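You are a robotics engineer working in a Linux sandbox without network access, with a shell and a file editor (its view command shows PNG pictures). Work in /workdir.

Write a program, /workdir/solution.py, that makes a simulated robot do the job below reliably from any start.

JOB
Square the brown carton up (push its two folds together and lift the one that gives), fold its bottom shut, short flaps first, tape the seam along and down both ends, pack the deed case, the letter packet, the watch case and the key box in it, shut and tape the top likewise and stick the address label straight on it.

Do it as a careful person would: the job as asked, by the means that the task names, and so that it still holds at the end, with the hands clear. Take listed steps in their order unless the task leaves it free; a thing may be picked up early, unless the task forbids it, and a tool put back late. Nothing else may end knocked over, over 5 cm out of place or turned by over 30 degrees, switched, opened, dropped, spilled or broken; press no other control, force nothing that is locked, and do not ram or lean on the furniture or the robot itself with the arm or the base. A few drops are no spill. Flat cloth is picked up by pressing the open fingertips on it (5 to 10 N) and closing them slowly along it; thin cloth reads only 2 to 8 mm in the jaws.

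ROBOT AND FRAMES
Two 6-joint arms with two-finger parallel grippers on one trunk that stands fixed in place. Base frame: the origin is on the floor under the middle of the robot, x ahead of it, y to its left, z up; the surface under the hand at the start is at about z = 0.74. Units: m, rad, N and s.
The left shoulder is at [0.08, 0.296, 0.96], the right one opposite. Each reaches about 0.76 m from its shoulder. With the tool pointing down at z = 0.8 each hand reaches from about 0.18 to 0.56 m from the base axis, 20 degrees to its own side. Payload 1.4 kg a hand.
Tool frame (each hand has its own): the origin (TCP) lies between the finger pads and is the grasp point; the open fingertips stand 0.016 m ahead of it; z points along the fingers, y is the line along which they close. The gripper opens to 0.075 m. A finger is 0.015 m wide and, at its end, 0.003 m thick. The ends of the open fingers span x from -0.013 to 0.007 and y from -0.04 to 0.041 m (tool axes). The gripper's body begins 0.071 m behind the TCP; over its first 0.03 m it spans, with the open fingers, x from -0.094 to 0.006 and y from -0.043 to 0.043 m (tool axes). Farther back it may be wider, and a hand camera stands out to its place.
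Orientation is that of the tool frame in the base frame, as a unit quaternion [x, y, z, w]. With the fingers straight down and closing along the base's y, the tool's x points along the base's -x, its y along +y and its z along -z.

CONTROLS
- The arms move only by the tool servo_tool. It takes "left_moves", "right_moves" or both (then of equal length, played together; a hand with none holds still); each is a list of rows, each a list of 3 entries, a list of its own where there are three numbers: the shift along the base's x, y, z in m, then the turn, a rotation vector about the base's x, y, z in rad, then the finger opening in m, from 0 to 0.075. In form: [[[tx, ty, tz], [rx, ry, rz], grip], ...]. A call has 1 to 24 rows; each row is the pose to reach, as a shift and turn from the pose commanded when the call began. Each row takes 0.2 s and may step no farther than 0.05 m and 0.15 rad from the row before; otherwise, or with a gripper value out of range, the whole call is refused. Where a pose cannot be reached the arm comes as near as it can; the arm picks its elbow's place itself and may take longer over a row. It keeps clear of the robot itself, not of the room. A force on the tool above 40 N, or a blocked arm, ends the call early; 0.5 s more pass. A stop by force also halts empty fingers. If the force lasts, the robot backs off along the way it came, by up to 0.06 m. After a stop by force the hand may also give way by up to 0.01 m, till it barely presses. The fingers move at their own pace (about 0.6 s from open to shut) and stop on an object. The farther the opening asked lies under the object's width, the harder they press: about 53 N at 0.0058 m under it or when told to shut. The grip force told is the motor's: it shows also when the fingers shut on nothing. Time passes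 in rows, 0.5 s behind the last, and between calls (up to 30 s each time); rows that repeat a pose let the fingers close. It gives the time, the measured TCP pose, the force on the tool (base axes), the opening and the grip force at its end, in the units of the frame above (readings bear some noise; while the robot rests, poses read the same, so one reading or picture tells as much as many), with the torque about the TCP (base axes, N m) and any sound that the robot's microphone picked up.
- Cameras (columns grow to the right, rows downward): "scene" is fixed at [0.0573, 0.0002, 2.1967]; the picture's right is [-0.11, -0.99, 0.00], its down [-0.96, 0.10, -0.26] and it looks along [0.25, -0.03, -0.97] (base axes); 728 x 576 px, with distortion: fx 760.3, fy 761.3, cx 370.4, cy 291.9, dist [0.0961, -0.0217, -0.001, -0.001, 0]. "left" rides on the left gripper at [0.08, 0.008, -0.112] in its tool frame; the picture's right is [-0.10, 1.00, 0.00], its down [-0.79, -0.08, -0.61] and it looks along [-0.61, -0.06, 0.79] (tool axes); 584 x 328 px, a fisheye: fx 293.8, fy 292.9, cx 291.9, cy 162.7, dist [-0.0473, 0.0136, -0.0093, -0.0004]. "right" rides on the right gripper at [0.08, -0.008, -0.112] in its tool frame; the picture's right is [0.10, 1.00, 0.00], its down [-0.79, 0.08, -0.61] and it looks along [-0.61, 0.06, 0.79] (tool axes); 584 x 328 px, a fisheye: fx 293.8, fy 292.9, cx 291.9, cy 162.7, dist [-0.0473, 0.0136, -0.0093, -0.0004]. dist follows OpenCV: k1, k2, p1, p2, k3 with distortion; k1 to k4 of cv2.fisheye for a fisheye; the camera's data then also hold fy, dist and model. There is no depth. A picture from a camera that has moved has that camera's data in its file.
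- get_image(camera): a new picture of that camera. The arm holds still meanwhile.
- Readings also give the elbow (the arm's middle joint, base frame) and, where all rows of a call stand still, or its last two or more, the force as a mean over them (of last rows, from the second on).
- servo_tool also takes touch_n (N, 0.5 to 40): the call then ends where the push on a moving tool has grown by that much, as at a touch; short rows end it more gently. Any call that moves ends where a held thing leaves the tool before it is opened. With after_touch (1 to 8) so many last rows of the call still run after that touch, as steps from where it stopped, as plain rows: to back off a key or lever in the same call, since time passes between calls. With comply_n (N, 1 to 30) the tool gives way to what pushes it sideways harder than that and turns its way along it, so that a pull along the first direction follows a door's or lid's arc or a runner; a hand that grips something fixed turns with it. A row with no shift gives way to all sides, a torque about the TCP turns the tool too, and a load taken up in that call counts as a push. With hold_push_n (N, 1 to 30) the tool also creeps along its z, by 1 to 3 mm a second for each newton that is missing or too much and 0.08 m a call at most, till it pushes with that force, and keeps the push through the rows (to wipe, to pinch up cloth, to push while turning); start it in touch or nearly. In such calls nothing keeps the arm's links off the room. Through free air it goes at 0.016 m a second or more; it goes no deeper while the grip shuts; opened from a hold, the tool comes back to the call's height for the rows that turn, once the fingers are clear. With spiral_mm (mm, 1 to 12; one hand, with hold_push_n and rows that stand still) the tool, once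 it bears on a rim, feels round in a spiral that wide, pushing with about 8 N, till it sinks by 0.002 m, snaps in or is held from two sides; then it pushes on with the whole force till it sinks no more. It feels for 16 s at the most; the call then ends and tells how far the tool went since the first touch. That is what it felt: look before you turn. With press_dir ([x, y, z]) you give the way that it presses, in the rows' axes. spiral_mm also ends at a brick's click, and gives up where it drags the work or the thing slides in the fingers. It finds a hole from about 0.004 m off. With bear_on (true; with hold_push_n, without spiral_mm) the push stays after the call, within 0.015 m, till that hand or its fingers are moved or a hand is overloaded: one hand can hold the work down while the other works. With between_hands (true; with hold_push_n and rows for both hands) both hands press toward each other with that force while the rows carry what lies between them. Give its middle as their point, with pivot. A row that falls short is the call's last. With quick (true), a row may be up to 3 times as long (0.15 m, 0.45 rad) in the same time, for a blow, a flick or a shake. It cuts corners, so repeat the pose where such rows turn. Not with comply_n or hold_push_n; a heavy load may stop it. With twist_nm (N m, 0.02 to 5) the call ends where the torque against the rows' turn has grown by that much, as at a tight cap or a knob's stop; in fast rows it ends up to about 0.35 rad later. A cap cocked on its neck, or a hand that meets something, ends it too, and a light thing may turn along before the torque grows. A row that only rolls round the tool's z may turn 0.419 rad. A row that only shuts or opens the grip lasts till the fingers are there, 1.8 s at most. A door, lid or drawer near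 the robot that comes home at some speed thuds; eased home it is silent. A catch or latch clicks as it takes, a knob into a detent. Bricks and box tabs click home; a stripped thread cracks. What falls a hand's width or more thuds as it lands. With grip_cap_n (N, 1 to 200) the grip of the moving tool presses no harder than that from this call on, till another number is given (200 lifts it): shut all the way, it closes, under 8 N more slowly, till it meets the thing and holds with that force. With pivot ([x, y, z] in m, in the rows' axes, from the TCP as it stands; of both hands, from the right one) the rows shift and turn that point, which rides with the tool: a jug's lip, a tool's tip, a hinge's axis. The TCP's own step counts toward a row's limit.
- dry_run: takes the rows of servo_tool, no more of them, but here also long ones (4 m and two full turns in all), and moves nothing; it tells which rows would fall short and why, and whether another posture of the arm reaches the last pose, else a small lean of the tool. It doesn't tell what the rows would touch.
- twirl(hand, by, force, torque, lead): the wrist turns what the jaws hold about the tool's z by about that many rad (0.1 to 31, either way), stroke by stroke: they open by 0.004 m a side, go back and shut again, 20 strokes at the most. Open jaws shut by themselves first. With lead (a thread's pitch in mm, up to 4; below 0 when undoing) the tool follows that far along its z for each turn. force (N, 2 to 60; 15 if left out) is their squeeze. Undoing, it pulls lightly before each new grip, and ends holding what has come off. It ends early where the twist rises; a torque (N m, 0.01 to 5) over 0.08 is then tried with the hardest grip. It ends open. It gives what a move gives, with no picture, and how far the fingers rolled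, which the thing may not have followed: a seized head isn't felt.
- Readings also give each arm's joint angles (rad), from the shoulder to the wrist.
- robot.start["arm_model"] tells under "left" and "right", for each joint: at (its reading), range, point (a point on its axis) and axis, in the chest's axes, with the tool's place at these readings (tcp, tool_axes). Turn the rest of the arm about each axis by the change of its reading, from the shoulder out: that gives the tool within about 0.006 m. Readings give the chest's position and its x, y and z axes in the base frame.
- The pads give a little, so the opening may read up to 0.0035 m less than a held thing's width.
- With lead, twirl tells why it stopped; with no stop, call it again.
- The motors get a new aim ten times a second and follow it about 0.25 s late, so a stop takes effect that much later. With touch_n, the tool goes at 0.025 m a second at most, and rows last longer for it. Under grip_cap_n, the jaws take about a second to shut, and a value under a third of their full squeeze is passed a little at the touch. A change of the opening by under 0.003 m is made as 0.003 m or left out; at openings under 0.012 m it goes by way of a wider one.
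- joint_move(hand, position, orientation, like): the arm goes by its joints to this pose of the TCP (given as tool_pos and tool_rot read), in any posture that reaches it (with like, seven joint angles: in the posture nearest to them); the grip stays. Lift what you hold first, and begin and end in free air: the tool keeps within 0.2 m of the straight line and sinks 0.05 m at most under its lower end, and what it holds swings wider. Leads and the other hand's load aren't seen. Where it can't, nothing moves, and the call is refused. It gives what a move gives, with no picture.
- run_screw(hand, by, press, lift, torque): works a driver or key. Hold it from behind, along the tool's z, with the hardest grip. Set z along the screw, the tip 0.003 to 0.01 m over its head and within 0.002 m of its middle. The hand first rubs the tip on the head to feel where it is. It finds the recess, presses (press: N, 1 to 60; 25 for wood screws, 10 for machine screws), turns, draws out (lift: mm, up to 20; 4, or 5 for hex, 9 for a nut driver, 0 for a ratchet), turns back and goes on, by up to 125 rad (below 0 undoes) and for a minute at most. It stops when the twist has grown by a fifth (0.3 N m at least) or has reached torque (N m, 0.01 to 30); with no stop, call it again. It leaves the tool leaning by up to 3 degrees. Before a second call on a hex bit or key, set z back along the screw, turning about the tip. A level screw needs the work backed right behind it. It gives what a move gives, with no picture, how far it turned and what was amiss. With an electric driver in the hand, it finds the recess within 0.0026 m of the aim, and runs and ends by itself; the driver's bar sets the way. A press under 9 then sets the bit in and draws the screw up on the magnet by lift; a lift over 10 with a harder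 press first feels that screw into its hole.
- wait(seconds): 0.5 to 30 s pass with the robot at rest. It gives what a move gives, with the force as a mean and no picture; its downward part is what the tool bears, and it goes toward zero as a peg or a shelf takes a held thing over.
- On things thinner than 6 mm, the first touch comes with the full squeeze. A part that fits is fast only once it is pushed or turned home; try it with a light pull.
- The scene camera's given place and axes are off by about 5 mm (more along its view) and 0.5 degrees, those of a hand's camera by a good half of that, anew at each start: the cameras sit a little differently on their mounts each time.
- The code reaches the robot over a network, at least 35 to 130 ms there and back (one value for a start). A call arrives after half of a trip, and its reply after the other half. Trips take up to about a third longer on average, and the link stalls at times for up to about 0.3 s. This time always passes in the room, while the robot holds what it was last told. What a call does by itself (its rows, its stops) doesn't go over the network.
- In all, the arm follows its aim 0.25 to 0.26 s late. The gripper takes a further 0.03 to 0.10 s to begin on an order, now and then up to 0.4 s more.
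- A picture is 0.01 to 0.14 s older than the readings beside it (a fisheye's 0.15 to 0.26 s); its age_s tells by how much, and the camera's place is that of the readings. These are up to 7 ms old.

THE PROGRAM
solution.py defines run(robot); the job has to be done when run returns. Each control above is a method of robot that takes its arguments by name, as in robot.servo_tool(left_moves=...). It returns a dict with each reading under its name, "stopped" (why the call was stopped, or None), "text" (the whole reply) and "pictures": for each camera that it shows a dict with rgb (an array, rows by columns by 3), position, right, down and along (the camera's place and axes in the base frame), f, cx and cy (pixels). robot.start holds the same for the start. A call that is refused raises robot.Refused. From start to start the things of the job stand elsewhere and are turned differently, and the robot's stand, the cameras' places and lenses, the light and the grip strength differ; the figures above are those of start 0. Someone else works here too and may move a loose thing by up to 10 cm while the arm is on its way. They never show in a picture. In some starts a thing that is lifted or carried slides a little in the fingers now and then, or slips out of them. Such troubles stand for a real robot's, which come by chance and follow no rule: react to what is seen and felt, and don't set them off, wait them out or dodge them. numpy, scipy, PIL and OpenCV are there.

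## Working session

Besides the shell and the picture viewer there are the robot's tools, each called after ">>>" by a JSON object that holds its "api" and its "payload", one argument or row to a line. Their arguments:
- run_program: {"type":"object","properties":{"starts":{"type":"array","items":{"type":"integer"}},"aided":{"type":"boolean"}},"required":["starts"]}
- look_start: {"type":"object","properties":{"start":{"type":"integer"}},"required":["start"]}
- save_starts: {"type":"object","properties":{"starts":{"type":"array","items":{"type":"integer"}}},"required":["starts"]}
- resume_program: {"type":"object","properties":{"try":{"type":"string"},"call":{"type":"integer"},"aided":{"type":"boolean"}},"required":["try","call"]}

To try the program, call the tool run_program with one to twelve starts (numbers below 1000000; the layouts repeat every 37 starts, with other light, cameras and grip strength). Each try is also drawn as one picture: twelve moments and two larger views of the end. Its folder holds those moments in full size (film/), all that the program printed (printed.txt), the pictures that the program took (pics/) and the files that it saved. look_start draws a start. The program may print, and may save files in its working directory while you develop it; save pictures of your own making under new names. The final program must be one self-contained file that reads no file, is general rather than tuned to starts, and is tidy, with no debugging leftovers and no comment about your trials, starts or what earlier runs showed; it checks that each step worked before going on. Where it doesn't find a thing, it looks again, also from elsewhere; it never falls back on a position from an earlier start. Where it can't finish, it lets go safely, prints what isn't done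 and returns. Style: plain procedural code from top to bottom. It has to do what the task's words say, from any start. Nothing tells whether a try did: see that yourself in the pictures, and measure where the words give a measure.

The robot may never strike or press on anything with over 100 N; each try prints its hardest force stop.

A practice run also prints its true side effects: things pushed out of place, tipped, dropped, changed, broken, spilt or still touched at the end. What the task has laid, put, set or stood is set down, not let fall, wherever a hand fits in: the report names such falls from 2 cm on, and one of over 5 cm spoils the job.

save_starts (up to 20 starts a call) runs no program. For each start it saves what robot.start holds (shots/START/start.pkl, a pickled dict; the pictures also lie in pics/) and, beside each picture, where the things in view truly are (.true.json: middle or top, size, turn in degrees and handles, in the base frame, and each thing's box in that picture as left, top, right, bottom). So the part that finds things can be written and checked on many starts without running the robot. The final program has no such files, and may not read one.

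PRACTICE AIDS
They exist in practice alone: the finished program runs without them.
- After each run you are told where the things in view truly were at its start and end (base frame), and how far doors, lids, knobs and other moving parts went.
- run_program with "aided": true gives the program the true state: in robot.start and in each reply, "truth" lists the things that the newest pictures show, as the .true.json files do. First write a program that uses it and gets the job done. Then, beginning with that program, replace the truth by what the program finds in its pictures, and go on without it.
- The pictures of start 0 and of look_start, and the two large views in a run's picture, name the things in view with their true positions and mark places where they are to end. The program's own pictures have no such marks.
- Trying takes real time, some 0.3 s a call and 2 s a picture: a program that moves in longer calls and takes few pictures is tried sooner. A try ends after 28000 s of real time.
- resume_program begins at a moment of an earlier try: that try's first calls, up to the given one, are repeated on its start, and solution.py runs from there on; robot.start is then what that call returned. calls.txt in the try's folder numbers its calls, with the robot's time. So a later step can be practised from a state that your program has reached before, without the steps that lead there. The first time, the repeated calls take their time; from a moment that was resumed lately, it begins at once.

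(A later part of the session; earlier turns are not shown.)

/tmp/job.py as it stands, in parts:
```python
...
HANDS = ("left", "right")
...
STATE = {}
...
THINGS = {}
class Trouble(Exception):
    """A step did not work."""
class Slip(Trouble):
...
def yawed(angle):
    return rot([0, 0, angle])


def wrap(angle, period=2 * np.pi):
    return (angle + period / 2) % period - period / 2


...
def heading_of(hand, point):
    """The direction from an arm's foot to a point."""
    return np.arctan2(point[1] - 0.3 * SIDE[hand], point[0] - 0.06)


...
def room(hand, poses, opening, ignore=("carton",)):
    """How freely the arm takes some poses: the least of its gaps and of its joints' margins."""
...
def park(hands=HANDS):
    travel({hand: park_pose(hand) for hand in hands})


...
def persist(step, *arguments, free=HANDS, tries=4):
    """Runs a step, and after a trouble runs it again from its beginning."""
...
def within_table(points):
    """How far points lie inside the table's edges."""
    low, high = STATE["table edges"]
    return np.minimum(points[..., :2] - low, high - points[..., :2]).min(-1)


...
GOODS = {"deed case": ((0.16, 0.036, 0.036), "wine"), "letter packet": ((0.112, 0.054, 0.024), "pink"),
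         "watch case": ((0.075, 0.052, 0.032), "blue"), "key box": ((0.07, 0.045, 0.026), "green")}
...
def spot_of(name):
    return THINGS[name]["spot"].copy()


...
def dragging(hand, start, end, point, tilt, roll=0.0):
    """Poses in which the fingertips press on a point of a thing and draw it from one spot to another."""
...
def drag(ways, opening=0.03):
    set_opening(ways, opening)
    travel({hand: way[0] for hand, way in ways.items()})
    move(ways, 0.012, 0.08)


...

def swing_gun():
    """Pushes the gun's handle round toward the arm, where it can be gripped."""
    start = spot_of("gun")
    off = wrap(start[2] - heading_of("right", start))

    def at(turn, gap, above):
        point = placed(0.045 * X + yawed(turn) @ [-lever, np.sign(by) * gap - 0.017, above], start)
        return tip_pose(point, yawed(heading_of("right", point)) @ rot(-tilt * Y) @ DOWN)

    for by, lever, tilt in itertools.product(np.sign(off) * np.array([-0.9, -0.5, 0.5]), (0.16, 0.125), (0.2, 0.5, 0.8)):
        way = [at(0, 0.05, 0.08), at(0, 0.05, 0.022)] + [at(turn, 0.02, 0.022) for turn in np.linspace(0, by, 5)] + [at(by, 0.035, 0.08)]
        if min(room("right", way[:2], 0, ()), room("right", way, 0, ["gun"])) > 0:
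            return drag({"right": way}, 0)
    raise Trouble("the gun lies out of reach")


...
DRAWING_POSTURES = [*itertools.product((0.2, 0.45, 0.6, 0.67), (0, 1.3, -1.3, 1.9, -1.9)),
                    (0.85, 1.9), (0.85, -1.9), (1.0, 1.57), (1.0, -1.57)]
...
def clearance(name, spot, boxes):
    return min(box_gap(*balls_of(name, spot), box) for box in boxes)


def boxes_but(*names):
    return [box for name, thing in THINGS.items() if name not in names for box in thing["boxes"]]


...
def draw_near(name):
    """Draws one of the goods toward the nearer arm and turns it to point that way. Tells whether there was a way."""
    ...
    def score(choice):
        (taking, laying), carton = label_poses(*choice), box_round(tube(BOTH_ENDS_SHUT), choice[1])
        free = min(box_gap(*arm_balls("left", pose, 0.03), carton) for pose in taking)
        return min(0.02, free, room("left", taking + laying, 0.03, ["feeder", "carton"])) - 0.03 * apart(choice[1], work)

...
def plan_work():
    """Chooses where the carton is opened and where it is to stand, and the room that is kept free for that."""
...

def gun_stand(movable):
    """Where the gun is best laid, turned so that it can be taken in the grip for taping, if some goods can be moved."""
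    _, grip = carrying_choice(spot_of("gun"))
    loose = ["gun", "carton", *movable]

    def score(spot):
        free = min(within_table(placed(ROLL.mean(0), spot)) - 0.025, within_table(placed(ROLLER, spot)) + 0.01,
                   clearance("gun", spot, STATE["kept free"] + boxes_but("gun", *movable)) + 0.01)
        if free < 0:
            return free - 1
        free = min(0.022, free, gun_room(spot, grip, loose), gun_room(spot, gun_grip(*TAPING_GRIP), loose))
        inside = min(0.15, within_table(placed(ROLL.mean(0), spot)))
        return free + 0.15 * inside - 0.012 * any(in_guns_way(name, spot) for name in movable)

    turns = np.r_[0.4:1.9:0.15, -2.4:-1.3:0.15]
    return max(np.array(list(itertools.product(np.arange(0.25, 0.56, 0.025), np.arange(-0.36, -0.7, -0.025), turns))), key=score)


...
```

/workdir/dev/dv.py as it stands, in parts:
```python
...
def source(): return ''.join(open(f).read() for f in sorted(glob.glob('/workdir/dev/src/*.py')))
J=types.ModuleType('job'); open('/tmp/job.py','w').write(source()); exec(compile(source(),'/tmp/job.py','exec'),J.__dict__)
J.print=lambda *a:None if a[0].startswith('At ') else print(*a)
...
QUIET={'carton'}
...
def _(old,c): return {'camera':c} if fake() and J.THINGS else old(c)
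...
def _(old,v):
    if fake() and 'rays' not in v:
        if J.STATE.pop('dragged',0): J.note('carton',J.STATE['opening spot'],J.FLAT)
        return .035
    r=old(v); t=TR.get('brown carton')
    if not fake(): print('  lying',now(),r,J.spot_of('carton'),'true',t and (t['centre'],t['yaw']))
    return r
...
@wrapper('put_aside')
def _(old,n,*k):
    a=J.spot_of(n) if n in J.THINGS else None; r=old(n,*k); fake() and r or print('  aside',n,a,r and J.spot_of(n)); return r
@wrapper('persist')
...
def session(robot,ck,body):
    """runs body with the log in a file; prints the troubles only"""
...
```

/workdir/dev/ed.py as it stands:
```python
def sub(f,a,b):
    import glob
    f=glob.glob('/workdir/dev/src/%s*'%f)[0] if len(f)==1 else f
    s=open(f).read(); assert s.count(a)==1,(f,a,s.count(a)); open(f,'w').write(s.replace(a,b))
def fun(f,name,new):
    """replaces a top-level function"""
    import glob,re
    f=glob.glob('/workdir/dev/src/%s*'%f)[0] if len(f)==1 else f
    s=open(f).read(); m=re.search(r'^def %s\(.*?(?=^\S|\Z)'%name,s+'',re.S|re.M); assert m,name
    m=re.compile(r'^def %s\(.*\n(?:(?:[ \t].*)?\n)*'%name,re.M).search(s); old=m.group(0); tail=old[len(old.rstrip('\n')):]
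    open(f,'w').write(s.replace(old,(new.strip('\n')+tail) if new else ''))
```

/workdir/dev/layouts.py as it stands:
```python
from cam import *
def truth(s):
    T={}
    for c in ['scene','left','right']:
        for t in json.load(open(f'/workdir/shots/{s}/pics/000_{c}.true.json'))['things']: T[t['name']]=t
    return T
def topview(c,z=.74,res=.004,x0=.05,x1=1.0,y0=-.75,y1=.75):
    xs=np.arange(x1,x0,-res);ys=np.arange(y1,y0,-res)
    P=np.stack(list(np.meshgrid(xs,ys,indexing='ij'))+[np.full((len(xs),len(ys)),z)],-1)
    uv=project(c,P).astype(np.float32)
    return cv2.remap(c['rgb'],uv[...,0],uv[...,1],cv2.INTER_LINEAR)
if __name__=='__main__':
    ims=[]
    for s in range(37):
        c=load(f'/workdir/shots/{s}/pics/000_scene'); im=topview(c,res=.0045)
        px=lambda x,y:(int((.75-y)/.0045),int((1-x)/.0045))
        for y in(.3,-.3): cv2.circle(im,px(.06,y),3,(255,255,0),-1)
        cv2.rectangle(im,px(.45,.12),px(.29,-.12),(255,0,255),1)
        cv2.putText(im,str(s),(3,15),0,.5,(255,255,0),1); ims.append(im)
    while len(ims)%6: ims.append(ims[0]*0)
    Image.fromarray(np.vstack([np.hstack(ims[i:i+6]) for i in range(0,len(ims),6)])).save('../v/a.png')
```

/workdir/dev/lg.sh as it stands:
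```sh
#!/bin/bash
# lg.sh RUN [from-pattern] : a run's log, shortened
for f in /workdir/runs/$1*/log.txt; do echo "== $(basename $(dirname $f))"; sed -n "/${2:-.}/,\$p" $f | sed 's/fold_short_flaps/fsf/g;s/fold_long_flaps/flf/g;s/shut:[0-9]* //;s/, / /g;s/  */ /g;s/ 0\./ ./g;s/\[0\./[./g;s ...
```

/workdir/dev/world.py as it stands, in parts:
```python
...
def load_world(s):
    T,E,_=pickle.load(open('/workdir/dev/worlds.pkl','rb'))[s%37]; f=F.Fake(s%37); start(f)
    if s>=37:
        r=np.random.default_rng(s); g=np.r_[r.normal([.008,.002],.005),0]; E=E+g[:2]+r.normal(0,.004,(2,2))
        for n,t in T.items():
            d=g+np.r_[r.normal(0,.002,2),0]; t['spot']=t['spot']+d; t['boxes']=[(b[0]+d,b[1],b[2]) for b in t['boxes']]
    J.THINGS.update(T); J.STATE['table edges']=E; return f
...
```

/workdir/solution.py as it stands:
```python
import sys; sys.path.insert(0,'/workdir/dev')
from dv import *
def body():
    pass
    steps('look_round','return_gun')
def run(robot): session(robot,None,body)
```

>>> {"api": "run_program", "payload": {
  "starts": [173,175,178,207,147,148],
  "aided": true
}}

```text
start 173: the program ran to its end; ended at 1251 s after 717 calls; force stops 0; side effects: none; picture: runs/150_start173/film.png
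truly, at the start (base frame, m): brown carton middle [0.491, 0.038, 0.742], turned -88.0 degrees; deed case middle [0.61, -0.494, 0.758], turned 108.0 degrees; brown carton inside top [0.446, 0.036, 0.823], turned -88.0 degrees; letter packet middle [0.445, 0.342, 0.752], turned 67.0 degrees; watch case middle [0.652, 0.45, 0.756], turned 148.0 degrees; key box middle [0.713, -0.055, 0.753], turned -74.0 degrees; address label middle [0.656, 0.273, 0.815], turned -100.0 degrees; brown carton back bottom flap middle [0.405, -0.125, 0.751], turned to 0.0 degrees (shut 90.0, open 0.0); brown carton front bottom flap middle [0.399, 0.035, 0.742], turned to 0.0 degrees (shut 90.0, open 0.0); brown carton back wall middle [0.496, -0.122, 0.751], turned to 178.0 degrees (shut 90.0, open 0.0); brown carton left bottom flap middle [0.402, 0.075, 0.748], turned to 0.0 degrees (shut 90.0, open 0.0); brown carton left wall middle [0.489, 0.078, 0.748], turned to 2.0 degrees (shut 90.0, open 0.0); brown carton back top flap middle [0.587, -0.119, 0.751], turned to 0.0 degrees (shut 90.0, open 0.0); brown carton front top flap middle [0.582, 0.041, 0.742], turned to 0.0 degrees (shut 90.0, open 0.0); brown carton left top flap middle [0.577, 0.081, 0.748], turned to 0.0 degrees (shut 90.0, open 0.0); red tape gun middle [0.606, -0.308, 0.769], turned 5.0 degrees
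truly, at the end (base frame, m): brown carton middle [0.501, 0.043, 0.792], turned -90.0 degrees; address label middle [0.451, 0.036, 0.846], turned 180.0 degrees
truly, parts that move: brown carton back bottom flap turns from 90 (shut) to 0 (open) degrees: 0 at the start, -3 to 90.4 on the way, 90 at the end; brown carton front bottom flap turns from 90 (shut) to 0 (open) degrees: 0 at the start, -1.5 to 90.3 on the way, 90 at the end; brown carton back wall turns from 90 (shut) to 0 (open) degrees: 178 at the start, 87.4 to 178 on the way, 91.8 at the end; brown carton left bottom flap turns from 90 (shut) to 0 (open) degrees: 0 at the start, -11.5 to 103.5 on the way, 89.7 at the end; brown carton left wall turns from 90 (shut) to 0 (open) degrees: 2 at the start, 2 to 92.6 on the way, 88.2 at the end; brown carton back top flap turns from 90 (shut) to 0 (open) degrees: 0 at the start, -0.1 to 90.3 on the way, 90.3 at the end; brown carton front top flap turns from 90 (shut) to 0 (open) degrees: 0 at the start, -6.8 to 90.3 on the way, 90.3 at the end; brown carton left top flap turns from 90 (shut) to 0 (open) degrees: 0 at the start, -1 to 99.1 on the way, 98.9 at the end
  !! t1148 <lambda> the feeder is gone take_label:2049 expect:959
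# END t1252

start 175: the program ran to its end; ended at 1125 s after 641 calls; force stops 0; side effects: none; picture: runs/150_start175/film.png
truly, at the start (base frame, m): deed case middle [0.532, -0.335, 0.758], turned 15.0 degrees; brown carton inside top [0.473, 0.299, 0.823], turned -110.0 degrees; letter packet middle [0.444, 0.555, 0.752], turned 65.0 degrees; watch case middle [0.619, 0.568, 0.756], turned -136.0 degrees; key box middle [0.368, 0.365, 0.753], turned 71.0 degrees; address label middle [0.732, 0.404, 0.815], turned -79.0 degrees; brown carton right bottom flap middle [0.365, 0.126, 0.745], turned to -0.0 degrees (shut 90.0, open 0.0); brown carton back bottom flap middle [0.375, 0.165, 0.751], turned to 0.0 degrees (shut 90.0, open 0.0); brown carton back wall middle [0.461, 0.134, 0.751], turned to 178.0 degrees (shut 90.0, open 0.0); brown carton back top flap middle [0.547, 0.103, 0.751], turned to 0.0 degrees (shut 90.0, open 0.0); brown carton front bottom flap middle [0.429, 0.315, 0.742], turned to 0.0 degrees (shut 90.0, open 0.0); brown carton left bottom flap middle [0.446, 0.352, 0.748], turned to 0.0 degrees (shut 90.0, open 0.0); brown carton left wall middle [0.529, 0.322, 0.748], turned to 2.0 degrees (shut 90.0, open 0.0); brown carton front top flap middle [0.601, 0.254, 0.742], turned to 0.0 degrees (shut 90.0, open 0.0)
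truly, at the end (base frame, m): brown carton middle [0.503, 0.003, 0.792], turned -91.0 degrees; address label middle [0.458, 0.016, 0.845], turned 179.0 degrees
truly, parts that move: brown carton right bottom flap turns from 90 (shut) to 0 (open) degrees: -0 at the start, -0 to 172 on the way, 90 at the end; brown carton back bottom flap turns from 90 (shut) to 0 (open) degrees: 0 at the start, -3 to 90.3 on the way, 90 at the end; brown carton back wall turns from 90 (shut) to 0 (open) degrees: 178 at the start, 87.6 to 178 on the way, 91.8 at the end; brown carton back top flap turns from 90 (shut) to 0 (open) degrees: 0 at the start, -0.7 to 90.3 on the way, 90.3 at the end; brown carton front bottom flap turns from 90 (shut) to 0 (open) degrees: 0 at the start, -0.5 to 90.3 on the way, 90 at the end; brown carton left bottom flap turns from 90 (shut) to 0 (open) degrees: 0 at the start, -11.2 to 102.5 on the way, 89.7 at the end; brown carton left wall turns from 90 (shut) to 0 (open) degrees: 2 at the start, 2 to 92.4 on the way, 88.2 at the end; brown carton front top flap turns from 90 (shut) to 0 (open) degrees: 0 at the start, -6.3 to 90.3 on the way, 90.3 at the end
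# END t1125

start 178: the program ran to its end; ended at 1065 s after 621 calls; force stops 0; side effects: none; picture: runs/150_start178/film.png
truly, at the start (base frame, m): brown carton middle [0.48, 0.077, 0.742], turned -101.0 degrees; deed case middle [0.441, -0.498, 0.758], turned -52.0 degrees; brown carton inside top [0.436, 0.085, 0.823], turned -101.0 degrees; letter packet middle [0.314, 0.309, 0.752], turned -99.0 degrees; watch case middle [0.546, 0.487, 0.756], turned 64.0 degrees; key box middle [0.421, 0.257, 0.753], turned -21.0 degrees; address label middle [0.548, 0.339, 0.815], turned -73.0 degrees; brown carton back bottom flap middle [0.36, -0.063, 0.751], turned to 0.0 degrees (shut 90.0, open 0.0); brown carton back wall middle [0.45, -0.08, 0.751], turned to 178.0 degrees (shut 90.0, open 0.0); label feeder middle [0.573, 0.347, 0.777], turned -73.0 degrees; brown carton front bottom flap middle [0.39, 0.094, 0.742], turned to 0.0 degrees (shut 90.0, open 0.0); brown carton left bottom flap middle [0.402, 0.133, 0.748], turned to 0.0 degrees (shut 90.0, open 0.0); brown carton left wall middle [0.488, 0.116, 0.748], turned to 2.0 degrees (shut 90.0, open 0.0); brown carton back top flap middle [0.54, -0.097, 0.751], turned to 0.0 degrees (shut 90.0, open 0.0); red tape gun middle [0.443, -0.285, 0.769], turned 5.0 degrees; brown carton left top flap middle [0.573, 0.1, 0.748], turned to 0.0 degrees (shut 90.0, open 0.0)
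truly, at the end (base frame, m): brown carton middle [0.495, 0.004, 0.792], turned -92.0 degrees; address label middle [0.449, 0.006, 0.845], turned 178.0 degrees
truly, parts that move: brown carton back bottom flap turns from 90 (shut) to 0 (open) degrees: 0 at the start, -3.1 to 90.4 on the way, 90 at the end; brown carton back wall turns from 90 (shut) to 0 (open) degrees: 178 at the start, 87.7 to 178 on the way, 91.5 at the end; brown carton front bottom flap turns from 90 (shut) to 0 (open) degrees: 0 at the start, -1.1 to 90.3 on the way, 90.2 at the end; brown carton left bottom flap turns from 90 (shut) to 0 (open) degrees: 0 at the start, -11.5 to 97.2 on the way, 89.7 at the end; brown carton left wall turns from 90 (shut) to 0 (open) degrees: 2 at the start, 2 to 92.3 on the way, 88.5 at the end; brown carton back top flap turns from 90 (shut) to 0 (open) degrees: 0 at the start, -0.9 to 90.3 on the way, 90.2 at the end; brown carton left top flap turns from 90 (shut) to 0 (open) degrees: 0 at the start, -1.1 to 172 on the way, 99.5 at the end; brown carton front top flap turns from 90 (shut) to 0 (open) degrees: 0 at the start, -7.2 to 90.3 on the way, 90.2 at the end
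  !! t870 tape_once a thing has slipped out of the right hand tape_once:1738 travel:391 send:240
# END t1064

start 207: the program ran to its end; ended at 1056 s after 612 calls; force stops 0; side effects: none; picture: runs/150_start207/film.png
truly, at the start (base frame, m): brown carton middle [0.352, 0.22, 0.742], turned -75.0 degrees; deed case middle [0.419, -0.409, 0.758], turned -120.0 degrees; brown carton inside top [0.309, 0.209, 0.823], turned -75.0 degrees; letter packet middle [0.258, 0.456, 0.752], turned -100.0 degrees; watch case middle [0.403, 0.448, 0.756], turned 68.0 degrees; key box middle [0.563, 0.284, 0.753], turned 96.0 degrees; address label middle [0.506, 0.457, 0.815], turned -98.0 degrees; brown carton back bottom flap middle [0.306, 0.042, 0.751], turned to 0.0 degrees (shut 90.0, open 0.0); brown carton back wall middle [0.394, 0.066, 0.751], turned to 178.0 degrees (shut 90.0, open 0.0); brown carton front bottom flap middle [0.264, 0.196, 0.742], turned to 0.0 degrees (shut 90.0, open 0.0); brown carton left bottom flap middle [0.257, 0.236, 0.748], turned to 0.0 degrees (shut 90.0, open 0.0); brown carton left wall middle [0.341, 0.259, 0.748], turned to 2.0 degrees (shut 90.0, open 0.0); brown carton back top flap middle [0.483, 0.091, 0.751], turned to 0.0 degrees (shut 90.0, open 0.0); brown carton left top flap middle [0.425, 0.282, 0.748], turned to 0.0 degrees (shut 90.0, open 0.0); red tape gun middle [0.392, -0.187, 0.769], turned -7.0 degrees; brown carton front top flap middle [0.44, 0.245, 0.742], turned to 0.0 degrees (shut 90.0, open 0.0)
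truly, at the end (base frame, m): brown carton middle [0.485, 0.061, 0.792], turned -91.0 degrees; address label middle [0.432, 0.058, 0.845], turned 179.0 degrees
truly, parts that move: brown carton back bottom flap turns from 90 (shut) to 0 (open) degrees: 0 at the start, -3.2 to 90.3 on the way, 90 at the end; brown carton back wall turns from 90 (shut) to 0 (open) degrees: 178 at the start, 87.7 to 178 on the way, 92.4 at the end; brown carton front bottom flap turns from 90 (shut) to 0 (open) degrees: 0 at the start, -0.5 to 90.3 on the way, 90 at the end; brown carton left bottom flap turns from 90 (shut) to 0 (open) degrees: 0 at the start, -10.9 to 98.4 on the way, 89.7 at the end; brown carton left wall turns from 90 (shut) to 0 (open) degrees: 2 at the start, 2 to 92.3 on the way, 87.6 at the end; brown carton back top flap turns from 90 (shut) to 0 (open) degrees: 0 at the start, -0.4 to 90.4 on the way, 90.3 at the end; brown carton left top flap turns from 90 (shut) to 0 (open) degrees: 0 at the start, -1.2 to 172 on the way, 99.7 at the end; brown carton front top flap turns from 90 (shut) to 0 (open) degrees: 0 at the start, -3 to 90.3 on the way, 90.3 at the end
# END t1056

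start 147: the program ran to its end; ended at 1142 s after 643 calls; force stops 0; side effects: none; picture: runs/150_start147/film.png
truly, at the start (base frame, m): deed case middle [0.474, -0.37, 0.758], turned -39.0 degrees; brown carton inside top [0.39, 0.174, 0.823], turned -100.0 degrees; letter packet middle [0.293, 0.429, 0.752], turned -104.0 degrees; watch case middle [0.303, 0.592, 0.756], turned 78.0 degrees; key box middle [0.4, 0.414, 0.753], turned -67.0 degrees; address label middle [0.579, 0.429, 0.815], turned -61.0 degrees; brown carton back bottom flap middle [0.315, 0.025, 0.751], turned to 0.0 degrees (shut 90.0, open 0.0); brown carton back wall middle [0.405, 0.009, 0.751], turned to 178.0 degrees (shut 90.0, open 0.0); brown carton front bottom flap middle [0.344, 0.183, 0.742], turned to 0.0 degrees (shut 90.0, open 0.0); brown carton left bottom flap middle [0.355, 0.221, 0.748], turned to 0.0 degrees (shut 90.0, open 0.0); brown carton back top flap middle [0.495, -0.008, 0.751], turned to 0.0 degrees (shut 90.0, open 0.0); brown carton left wall middle [0.441, 0.206, 0.748], turned to 2.0 degrees (shut 90.0, open 0.0); brown carton front top flap middle [0.524, 0.15, 0.742], turned to 0.0 degrees (shut 90.0, open 0.0); brown carton left top flap middle [0.527, 0.19, 0.748], turned to 0.0 degrees (shut 90.0, open 0.0); red tape gun middle [0.508, -0.207, 0.769], turned -5.0 degrees; label feeder middle [0.602, 0.442, 0.777], turned -61.0 degrees
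truly, at the end (base frame, m): brown carton middle [0.481, 0.006, 0.792], turned -90.0 degrees; address label middle [0.436, 0.006, 0.845], turned 179.0 degrees
truly, parts that move: brown carton back bottom flap turns from 90 (shut) to 0 (open) degrees: 0 at the start, -2.9 to 90.3 on the way, 90 at the end; brown carton back wall turns from 90 (shut) to 0 (open) degrees: 178 at the start, 87.1 to 178 on the way, 92.2 at the end; brown carton front bottom flap turns from 90 (shut) to 0 (open) degrees: 0 at the start, -0.5 to 90.3 on the way, 90.2 at the end; brown carton left bottom flap turns from 90 (shut) to 0 (open) degrees: 0 at the start, -10.6 to 98.3 on the way, 89.7 at the end; brown carton back top flap turns from 90 (shut) to 0 (open) degrees: 0 at the start, -1.4 to 90.3 on the way, 90.3 at the end; brown carton left wall turns from 90 (shut) to 0 (open) degrees: 2 at the start, 2 to 92.9 on the way, 87.8 at the end; brown carton front top flap turns from 90 (shut) to 0 (open) degrees: 0 at the start, -2.5 to 90.3 on the way, 90.3 at the end; brown carton left top flap turns from 90 (shut) to 0 (open) degrees: 0 at the start, -1 to 172 on the way, 99.7 at the end
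  !! t571 pack_one the letter packet is gone pack_one:1975 take_good:1833 expect:959
  !! t639 pack_one a thing has slipped out of the left hand pack_one:1977 travel:391 send:240
  !! t1107 move_gun a thing has slipped out of the right hand move_gun:1697 put_gun:1510 travel:391 send:240
# END t1142

start 148: the program ran to its end; ended at 456 s after 277 calls; force stops 0; side effects: cp carton back bottom is still touched; cp carton front bottom is still touched; picture: runs/150_start148/film.png
truly, at the start (base frame, m): brown carton middle [0.411, 0.104, 0.742], turned -74.0 degrees; deed case middle [0.387, -0.517, 0.758], turned -169.0 degrees; brown carton inside top [0.368, 0.091, 0.823], turned -74.0 degrees; letter packet middle [0.272, 0.271, 0.752], turned -82.0 degrees; watch case middle [0.51, 0.415, 0.756], turned 96.0 degrees; key box middle [0.396, 0.359, 0.753], turned 18.0 degrees; address label middle [0.615, 0.321, 0.815], turned -112.0 degrees; brown carton left wall middle [0.4, 0.142, 0.748], turned to 2.0 degrees (shut 90.0, open 0.0); brown carton back bottom flap middle [0.367, -0.075, 0.751], turned to 0.0 degrees (shut 90.0, open 0.0); brown carton left bottom flap middle [0.315, 0.118, 0.748], turned to 0.0 degrees (shut 90.0, open 0.0); brown carton left top flap middle [0.484, 0.166, 0.748], turned to 0.0 degrees (shut 90.0, open 0.0); brown carton front bottom flap middle [0.323, 0.079, 0.742], turned to 0.0 degrees (shut 90.0, open 0.0); brown carton back wall middle [0.454, -0.05, 0.751], turned to 178.0 degrees (shut 90.0, open 0.0); brown carton front top flap middle [0.498, 0.129, 0.742], turned to 0.0 degrees (shut 90.0, open 0.0); label feeder middle [0.639, 0.311, 0.777], turned -112.0 degrees; brown carton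 back top flap middle [0.542, -0.025, 0.751], turned to 0.0 degrees (shut 90.0, open 0.0)
truly, at the end (base frame, m): brown carton middle [0.486, 0.005, 0.871], turned 92.0 degrees; deed case middle [0.387, -0.517, 0.758], turned -169.0 degrees; brown carton inside top [0.404, 0.002, 0.916], turned 92.0 degrees; letter packet middle [0.283, 0.354, 0.752], turned -81.0 degrees; watch case middle [0.51, 0.415, 0.756], turned 96.0 degrees; key box middle [0.396, 0.359, 0.753], turned 18.0 degrees; address label middle [0.615, 0.321, 0.815], turned -112.0 degrees; brown carton right bottom flap middle [0.401, 0.087, 0.912], turned to 98.9 degrees (shut 90.0, open 0.0); brown carton back bottom flap middle [0.363, 0.007, 0.922], turned to 90.3 degrees (shut 90.0, open 0.0); brown carton front bottom flap middle [0.445, 0.004, 0.922], turned to 90.3 degrees (shut 90.0, open 0.0); brown carton back wall middle [0.322, 0.006, 0.871], turned to 92.2 degrees (shut 90.0, open 0.0); brown carton left bottom flap middle [0.408, -0.076, 0.918], turned to 90.0 degrees (shut 90.0, open 0.0); brown carton back top flap middle [0.322, 0.006, 0.78], turned to -1.0 degrees (shut 90.0, open 0.0); brown carton front top flap middle [0.485, 0.005, 0.78], turned to 1.9 degrees (shut 90.0, open 0.0); brown carton left wall middle [0.408, -0.117, 0.871], turned to 87.8 degrees (shut 90.0, open 0.0); brown carton left top flap middle [0.408, -0.117, 0.784], turned to -1.0 degrees (shut 90.0, open 0.0)
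truly, parts that move: brown carton left wall turns from 90 (shut) to 0 (open) degrees: 2 at the start, 2 to 92.8 on the way, 87.8 at the end; brown carton back bottom flap turns from 90 (shut) to 0 (open) degrees: 0 at the start, -3 to 90.3 on the way, 90.3 at the end; brown carton left bottom flap turns from 90 (shut) to 0 (open) degrees: 0 at the start, -11.4 to 95.3 on the way, 90 at the end; brown carton left top flap turns from 90 (shut) to 0 (open) degrees: 0 at the start, -1 to 0 on the way, -1 at the end; brown carton front bottom flap turns from 90 (shut) to 0 (open) degrees: 0 at the start, -1.4 to 90.3 on the way, 90.3 at the end; brown carton back wall turns from 90 (shut) to 0 (open) degrees: 178 at the start, 87.3 to 178 on the way, 92.2 at the end; brown carton front top flap turns from 90 (shut) to 0 (open) degrees: 0 at the start, -5 to 2.9 on the way, 1.9 at the end; brown carton back top flap turns from 90 (shut) to 0 (open) degrees: 0 at the start, -1.1 to 1.5 on the way, -1 at the end
  !! t427 tape_once the gun lies out of reach tape_once:1727 move_gun:1689 swing_gun:1618
  !! t435 tape_once the gun lies out of reach tape_once:1727 move_gun:1689 swing_gun:1618
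  !! t442 tape_once the gun lies out of reach tape_once:1727 move_gun:1689 swing_gun:1618
  !! t449 tape_once the gun lies out of reach tape_once:1727 move_gun:1689 swing_gun:1618
  !! t456 tape_once the gun lies out of reach tape_once:1727 move_gun:1689 swing_gun:1618
FAILED t456 Trouble('the gun lies out of reach') body:5 steps:243 tape_seam:1753 tape_once:1727 move_gun:1689 swing_gun:1618
```

```bash
cd /workdir; dev/lg.sh 150_start148 tape1 | tail -32 | head -24; python3 dev/at.py 150_start148 385 430 4 .7
```

```text
 carton t329 90 [ .41 .001 -.038] .97 [ .473 .654 6.137 200. ] true ([.406 .011 .916] -91.0) rb 99
 share right tape 1.00
 share scene tape 1.00
 carton t337 90 [ .41 .001 -.038] .97 [ .483 .657 6.151 200. ] true ([.406 .011 .916] -91.0) lb 90 rb 99 fb 90 bb 90 bt 2
 carton t343 90 [ .41 .001 -.039] .97 [ .473 .652 6.145 200. ] true ([.406 .011 .916] -91.0) lb 90 rb 99 fb 90 bb 90 lt -1
 carton t351 90 [.454 .001 .817] .93 [ .809 .737 7.956 200. ] true ([.45 .01 .916] -42.0) lb 90 rb 99 fb 90 bb 90 lt -1
 carton t360 90 [.455 . .815] .90 [ .835 .803 8.08 200. ] true ([.45 .01 .916] -42.0) lb 90 rb 99 fb 90 bb 90 bt 1
 carton t370 90 [.459 .003 2.385] .98 [ .768 .727 7.238 200. ] true ([.454 .01 .916] 48.0) lb 90 rb 99 fb 90 bb 90 bt 1
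 carton t378 90 [.459 .003 2.385] .98 [ .851 .793 7.367 200. ] true ([.454 .01 .916] 48.0) lb 90 rb 99 fb 90 bb 90 lt -1
 carton t386 90 [ .406 -.001 3.151] .97 [ .442 .662 6.079 200. ] true ([.401 .003 .916] 92.0) lb 90 rb 99 fb 90 bb 90 lt -1
 carton t386 90 [ .406 -.001 3.151] .97 [ .442 .663 6.093 200. ] true ([.401 .003 .916] 92.0) lb 90 rb 99 fb 90 bb 90 lt -1
 carton t391 90 [ .406 -.001 3.15 ] .97 [ .439 .662 6.032 200. ] true ([.401 .003 .916] 92.0) lb 90 rb 99 fb 90 bb 90 lt -1
 carton t394 88 [ .407 -.002 3.157] .97 [ .553 .705 7.838 13.384] true ([.404 .003 .916] 92.0) lb 90 rb 99 fb 90 bb 90 lt -1
 find gun scene [ .553 -.485 -1.64 ] .73 err None
 find gun right [ .549 -.497 -1.634] .63 err (array([ -8. -23.]) -1)
 STOP t410 row 18 (right hand): the held thing left the tool 3 tape_once:1738 travel:391 send:229 l [ 8. -8. 13.] F[-.2 .3 2.7]<-[-1.7 3.4 16.1] r* [-85. 209. 236.] F[.6 .8 .1]<-[-2.4 .2 -4.8]
 NOTE t410 heard: thud
 !! t410 tape_once a thing has slipped out of the right hand tape_once:1738 travel:391 send:240
 find gun scene [ .704 -.585 -2.499] .74 err None
 !! t420 tape_once the gun lies out of reach tape_once:1727 move_gun:1689 swing_gun:1618
 find gun scene [ .706 -.586 -2.507] .79 err None
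 !! t427 tape_once the gun lies out of reach tape_once:1727 move_gun:1689 swing_gun:1618
 find gun scene [ .708 -.589 -2.511] .78 err None
 !! t435 tape_once the gun lies out of reach tape_once:1727 move_gun:1689 swing_gun:1618
60 60
255_scene 387 | 256_scene 387 | 259_scene 391 | 261_scene 394 | 262_scene 394 | 266_right 401 | 277_scene 420 | 283_scene 427 | 
```

View /workdir/v/a.png

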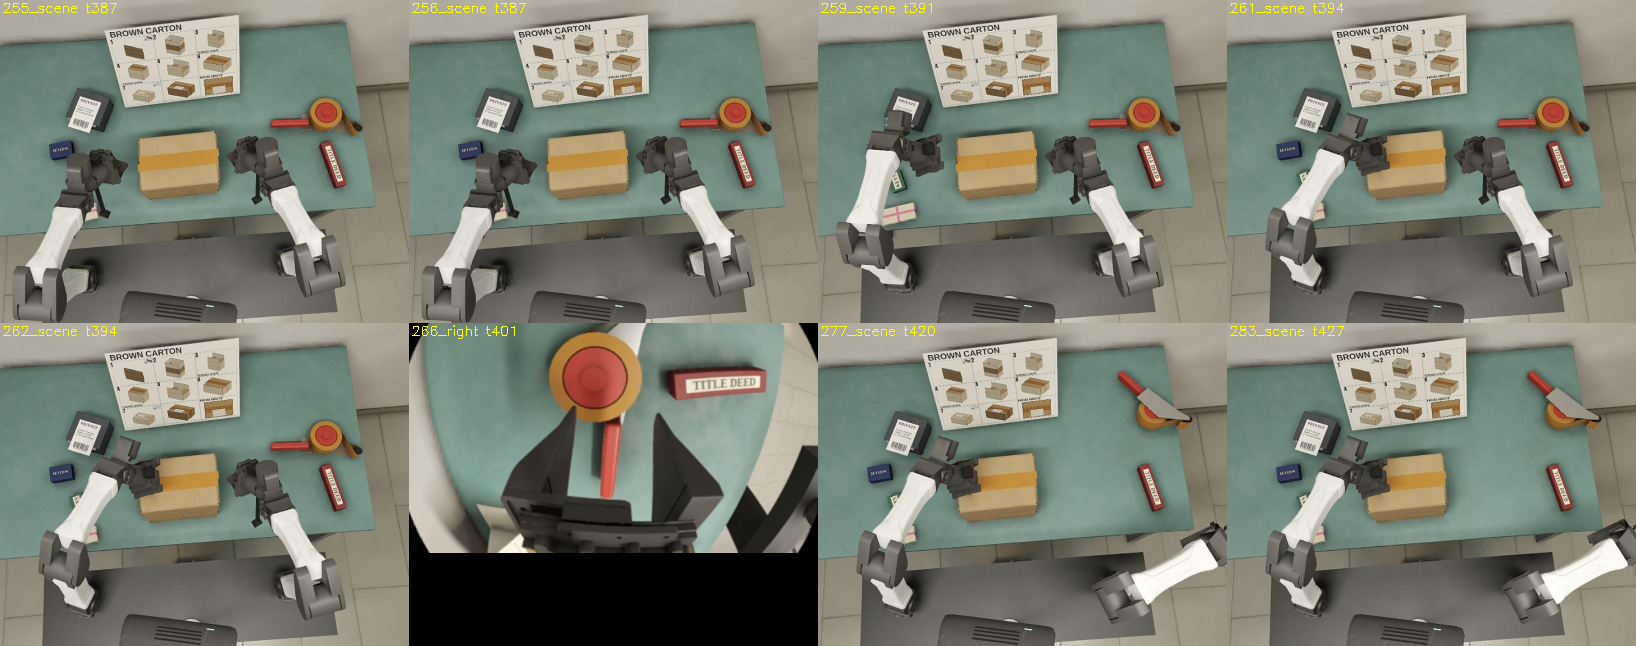

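```bash
cd /workdir && cat dev/gunpath.py; sed -n 260,330p dev/dv.py; cat dev/endck.py
```

```text
import sys; sys.path.insert(0,'/workdir/dev')
from world import *
import world, dv,io,contextlib
T=[]
_p=J.play
def play(paths,*a,**k):
    if J.ARM['right']['weight'] and 'right' in paths:
        for p in paths['right']:
            B=J.ARM['right']['held balls']; C=p[0]+B[:,:3]@p[1].T
            G=p[1]@J.STATE["gun's grip"][1].T
            T.append([*(p[0]+p[1]@J.ARM['right']['weight'][0][0]),*C[-1],(C[:,2]-B[:,3]).min()-.74,np.arccos(G[2,2])])
    return _p(paths,*a,**k)
J.play=play
S=eval(sys.argv[1]); ims=[]; world.K=400
for i,s in enumerate(S):
    J.STATE.clear(); load_world(s)
    with contextlib.redirect_stdout(io.StringIO()):
        T.clear()
        for name,step in dv.STEPS[1:4]: step()
        t0=np.array(T); T.clear(); J.STATE.update({"seam held": True, "strip begun": False}); J.tape_once(J.ONE_END_SHUT)
    t=np.array(T); im=draw(s)
    if len(t0): cv2.polylines(im,[px(t0[:,:3])],False,(255,255,0))
    cv2.polylines(im,[px(t[:,:3])],False,(0,0,255)); cv2.polylines(im,[px(t[:,3:6])],False,(255,0,0)); im=im[:,240:]
    t=np.vstack([t0,t]) if len(t0) else t
    g=np.full((130,im.shape[1],3),255,np.uint8); x=np.linspace(0,im.shape[1]-5,len(t))
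    cv2.polylines(g,[np.int32(np.c_[x,125-400*t[:,6]])],False,(0,0,255)); cv2.polylines(g,[np.int32(np.c_[x,125-60*t[:,7]])],False,(0,160,0)); cv2.line(g,(0,85),(999,85),(200,200,200))
    ims.append(np.vstack([im,g]))
sheet(ims,4)
      if fake(): J.STATE['tape heard']=True
      else:
        t={x['name']:x for x in J.STATE['reply'].get('truth') or []}; off=''
        if ROLLER_TRUTH:
            J.STATE['robot'].get_image('scene'); J.STATE['robot'].get_image(R); g=TR['red tape gun']; c,hd=np.array(g['centre']),np.array(g['handles'][0]); i=TR['brown carton']; a=rad(i['yaw']); a=J.wrap(a,np.pi/2)
            d=(c+(c-hd)*.142/.093-i['centre']); d[1]=places[-1][0]; d=d@J.yawed(a)@X; off=round((d-np.sign(d)*.0815)*1000+3.5)
        print('  roll',places[-1][:2],'err',*['%.0f'%(-1000*J.lag_of(R,w)) for w in np.eye(3)],'true x',off,J.STATE['reply']['right_force'],J.STATE['tape heard'])
ROLLER_TRUTH=[]
@wrapper('take_good')
def _(old,h,n,g):
    print('  take',n,h[0],J.spot_of(n),np.array(g),'room %.3f'%J.picking_room(n,J.spot_of(n),h,g),'' if J.lies_flat(n) else J.size_of(n)) if not fake() or J.picking_room(n,J.spot_of(n),h,g)<.008 else 0
    return old(h,n,g)
@wrapper('dragging')
def _(old,h,a,b,p,*k): J.STATE['stroke']=(b-a,k); return old(h,a,b,p,*k)
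@wrapper('draw_near')
def _(old,n):
    a=J.spot_of(n); QUIET.add(n); r=old(n); QUIET.discard(n); print('  draw',n,a,r and J.STATE['stroke'])
    if r and fake(): J.note(n,a+J.STATE['stroke'][0],J.THINGS[n]['body'])
    return r
@wrapper('label_choice')
def _(old):
    r=old(); t,l=J.label_poses(*r); c=J.box_round(J.tube(J.BOTH_ENDS_SHUT),r[1])
    print('  label',r[0],r[1]-J.STATE['work spot'],'%.3f %.3f'%(min(J.box_gap(*J.arm_balls(L,p,.03),c) for p in t),J.room(L,t+l,.03,['feeder','carton']))); return r
@wrapper('route')
def _(old,h,goal,*a):
    r=old(h,goal,*a); b=J.ARM[h]['held balls']
    if r and len(b) and fake():
        c=np.array([p[0]+p[1]@b[:,:3].mean(0) for p in [J.ARM[h]['aim']]+r]); rr=np.hypot(c[:,0]-.06,c[:,1]-.3*J.SIDE[h]); w=J.within_table(c); e=[0,-1]
        print('  way',J.ARM[h]['good'][0][:3] if J.ARM[h]['good'] else 'gun',len(r),'len %.2f up %.2f r %.2f %.2f in %.2f %.2f'%(np.linalg.norm(np.diff(c,axis=0),axis=1).sum(),c[:,2].max()-c[e,2].max(),rr.max(),rr[e].max(),w.min(),w[e].min()))
    return r
@wrapper('gripped_as_meant')
def _(f,*a):
    if fake(): return True
    r=f(*a); print('   ends',J.STATE['fit'],r); return r
"""endck.py RUN_startS : checkpoint 'end' from the state at a run's end"""
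import sys,pickle
d='/workdir/runs/'+sys.argv[1]; V,L,a,b,c=pickle.load(open(d+'/views.pkl','rb')); t={x['name']:x for v in V for x in v['truth'] or []}
n=sys.argv[1].replace('start','')+'_end'; pickle.dump((a,b,c,t),open('/workdir/dev/ck/%s.pkl'%n,'wb')); print(n,open(d+'/calls.txt').read().split('\n')[-2][:60])
```

```bash
cd /workdir && python3 dev/gunpath.py 'range(12)' 2>&1 | tail -3
```

```text
(no output)
```

View /workdir/v/a.png

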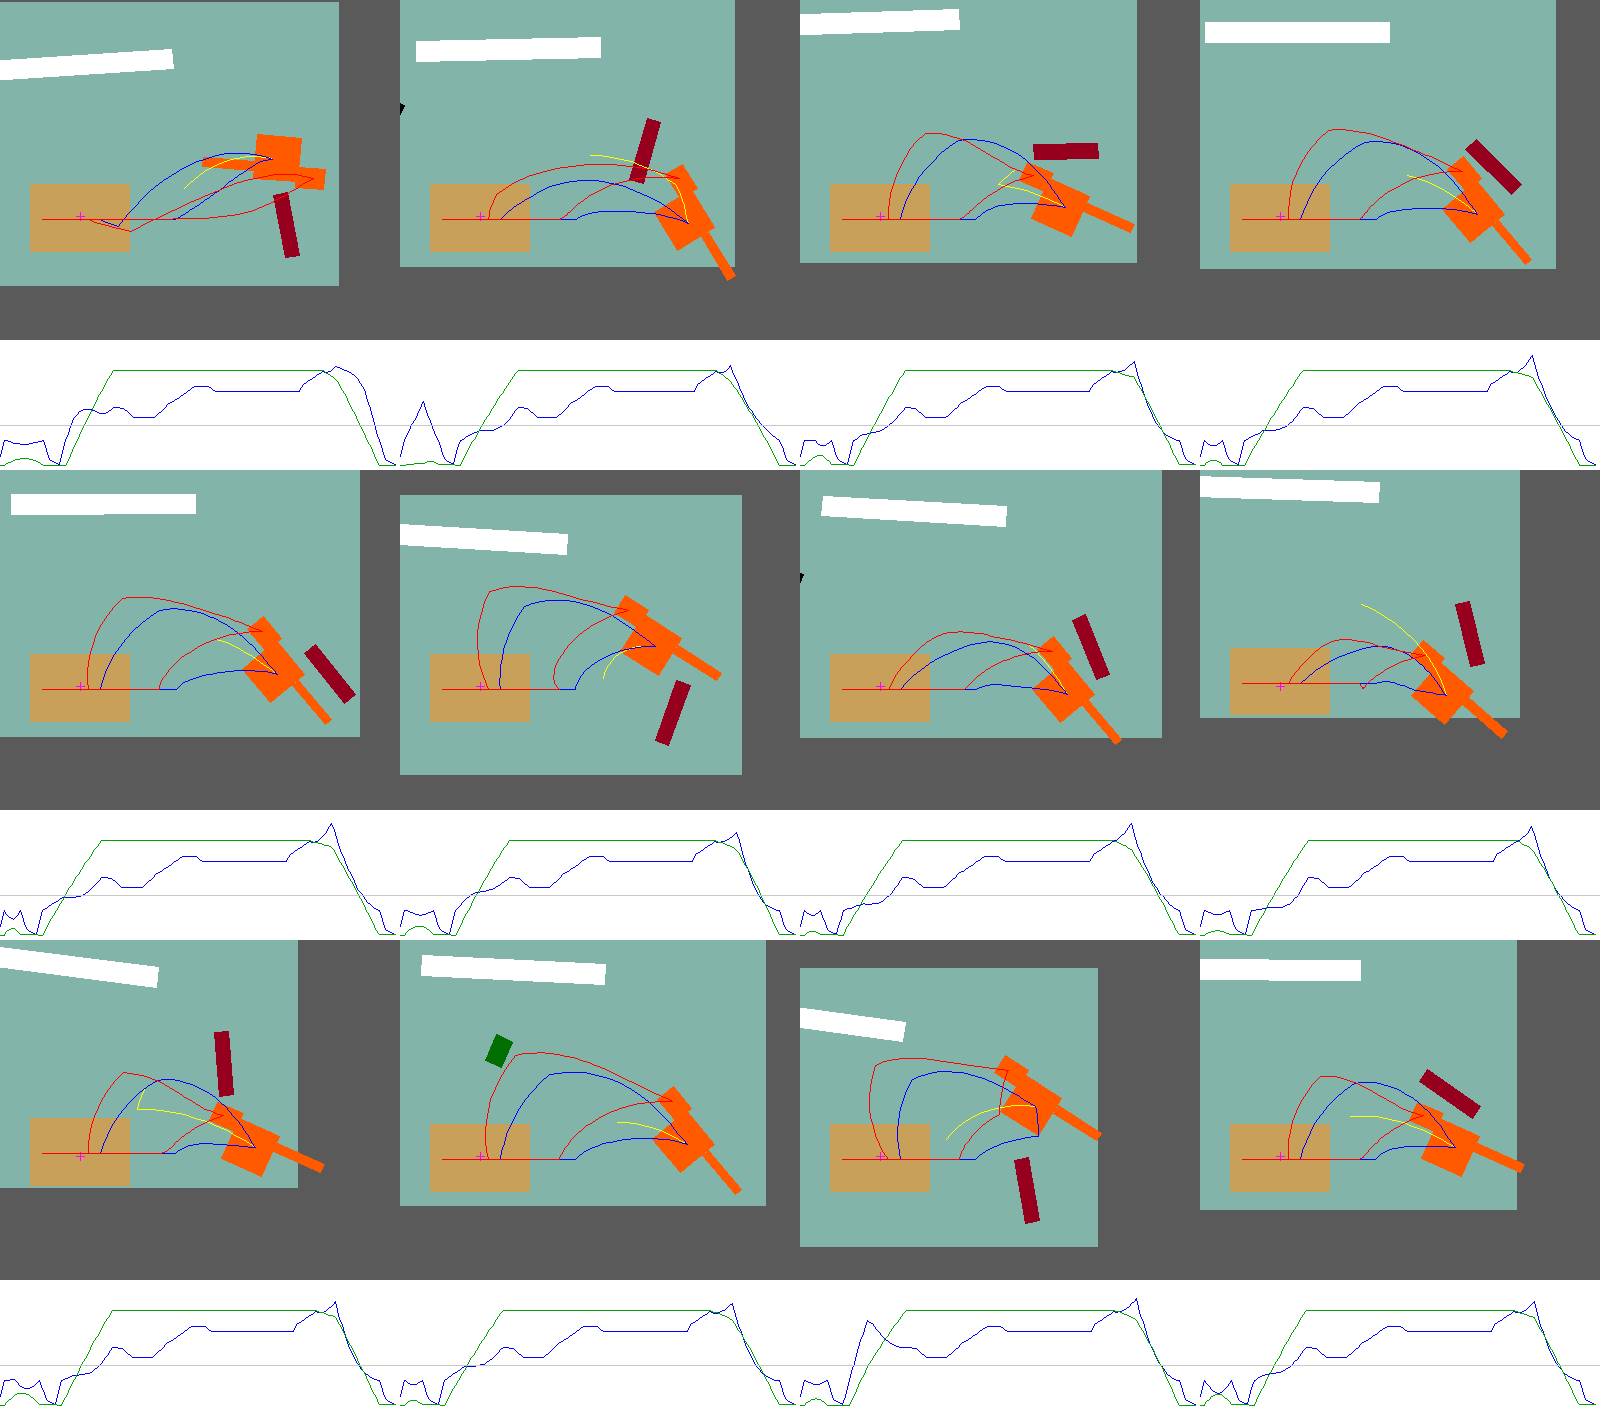

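```bash
cd /workdir && cat > /tmp/a.py <<'E'
import sys; sys.path.insert(0,'/workdir/dev')
from world import *
import dv,inspect,re
src=open('/tmp/job.py').read(); f=re.search(r'def gun_stand.*?\n\n\n',src,re.S)[0]
f=f.replace('def gun_stand(movable)','def gs(movable,turns)').replace('    turns = np.r_[0.4:1.9:0.15, -2.4:-1.3:0.15]\n','').replace('    return max(np.array(list','    b= max(np.array(list').rstrip()+'\n    return b,score(b)\n'
exec(f,J.__dict__)
for s in range(37):
    J.STATE.clear(); load_world(s); J.plan_work()
    a=J.gs(J.GOODS,np.r_[0.4:1.9:0.15]); b=J.gs(J.GOODS,np.r_[-2.4:-1.3:0.15])
    if b[1]>a[1]-.003: print(s,a[0],'%.3f'%a[1],b[0],'%.3f'%b[1],J.gs([],np.r_[0.4:1.9:0.15]))
E
python3 /tmp/a.py | sed 's/array//g;s/np.float64//g'
```

```text
0 [ 0.325 -0.41   0.7  ] 0.037 [ 0.55 -0.46 -1.65] 0.039 (([ 0.525, -0.41 ,  1.15 ]), (0.038004105463009724))
14 [ 0.375 -0.56   0.55 ] 0.033 [ 0.55  -0.485 -1.65 ] 0.033 (([ 0.475, -0.56 ,  0.7  ]), (0.04128874521514078))
16 [ 0.275 -0.435  1.   ] 0.035 [ 0.275 -0.385 -1.65 ] 0.037 (([ 0.275, -0.435,  0.85 ]), (0.038472156865225066))
18 [ 0.4   -0.435  0.85 ] 0.033 [ 0.425 -0.485 -1.65 ] 0.035 (([ 0.4  , -0.435,  0.85 ]), (0.03319899207335763))
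19 [ 0.3  -0.51  0.4 ] 0.037 [ 0.325 -0.36  -1.35 ] 0.035 (([ 0.3 , -0.51,  0.4 ]), (0.0368459883712176))
20 [ 0.25 -0.61  0.7 ] 0.033 [ 0.55  -0.485 -1.65 ] 0.036 (([ 0.55 , -0.435,  0.85 ]), (0.036362493527022664))
22 [ 0.275 -0.46   1.15 ] 0.037 [ 0.275 -0.385 -1.65 ] 0.037 (([ 0.5 , -0.46,  0.85]), (0.04061332809655571))
25 [ 0.425 -0.56   0.55 ] 0.041 [ 0.475 -0.535 -1.95 ] 0.041 (([ 0.425, -0.56 ,  0.55 ]), (0.04124485170240899))
29 [ 0.3   -0.535  0.4  ] 0.033 [ 0.275 -0.435 -1.8  ] 0.037 (([ 0.25 , -0.635,  0.4  ]), (0.03216235481928091))
31 [ 0.35  -0.585  0.85 ] 0.034 [ 0.4   -0.485 -1.65 ] 0.037 (([ 0.375, -0.56 ,  0.7  ]), (0.03724575307728283))
32 [ 0.45  -0.585  0.55 ] 0.037 [ 0.55 -0.41 -1.8 ] 0.036 (([ 0.5 , -0.51,  0.85]), (0.04110061788739049))
36 [ 0.3   -0.485  0.85 ] 0.035 [ 0.3   -0.385 -1.5  ] 0.033 (([ 0.3 , -0.46,  0.55]), (0.0360358341568062))
```

```bash
cd /workdir && cat > /tmp/e.py <<'E'
import sys; sys.path.insert(0,'/workdir/dev')
from ed import *
sub('j','''    turns = np.r_[0.4:1.9:0.15, -2.4:-1.3:0.15]
    return max(np.array(list(itertools.product(np.arange(0.25, 0.56, 0.025), np.arange(-0.36, -0.7, -0.025), turns))), key=score)
''','''    spots = itertools.product(np.arange(0.25, 0.56, 0.025), np.arange(-0.36, -0.7, -0.025), np.arange(0.4, 1.9, 0.15))
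    return max(np.array(list(spots)), key=score)
''')
fun('h','draw_near','''def draw_near(name, free=HANDS):
    """Draws a loose thing toward the nearer arm, and turns one of the goods to point that way. Tells whether there was a way."""
    spot, body = spot_of(name), THINGS[name]["body"]
    hand, point = free[-1 if spot[1] < 0 else 0], np.r_[body.mean(0)[:2], body[:, 2].max()]
    heading = heading_of(hand, spot)
    off = wrap(spot[2] - heading, np.pi) * (name in GOODS)
    strokes = itertools.product((0.1, 0.06, 0.03, 0.015), (1, 0.7, 0.4, 0), (0, 0.5, -0.5, 1, -1))
    for length, share, aside in sorted(strokes, key=lambda stroke: -stroke[0] * np.cos(stroke[2]) - 0.07 * stroke[1] * abs(off)):
        end = spot - length * yawed(heading + aside) @ X - share * off * Z
        if within_table(end) < 0.045 or clearance(name, end, boxes_but(name)) < 0.012:
            continue
        for tilt, roll in [posture for posture in DRAWING_POSTURES if not share or not posture[1]]:
            way = dragging(hand, spot, end, point, tilt, roll)
            if room(hand, way, 0.015, [name]) > 0.005:
                park(set(free) - {hand})
                drag({hand: way}, 0 if roll else 0.015)
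                return True
    return False
''')
sub('g','''def swing_gun():
    """Pushes the gun's handle round toward the arm, where it can be gripped."""''','''def swing_gun():
    """Pushes the gun's handle round toward the arm, where it can be gripped, or else draws the gun nearer."""''')
sub('g','''    raise Trouble("the gun lies out of reach")''','''    if not draw_near("gun", ["right"]):
        raise Trouble("the gun lies out of reach")''')
sub('g','''            return drag({"right": way}, 0)
''','''            drag({"right": way}, 0)
            return
''')
sub('/workdir/dev/dv.py','''def _(old,n):
    a=J.spot_of(n); QUIET.add(n); r=old(n);''','''def _(old,n,*k):
    a=J.spot_of(n); QUIET.add(n); r=old(n,*k);''')
E
python3 /tmp/e.py; python3 dev/endck.py 150_start148; cat > solution.py <<'E'
import sys; sys.path.insert(0,'/workdir/dev')
from dv import *
def body():
    J.persist(J.tape_once,J.ONE_END_SHUT,free=['right'],tries=2)
def run(robot): session(robot,'150_148_end',body)
E
```

```text
150_148_end 277 456.3 s get_image
```

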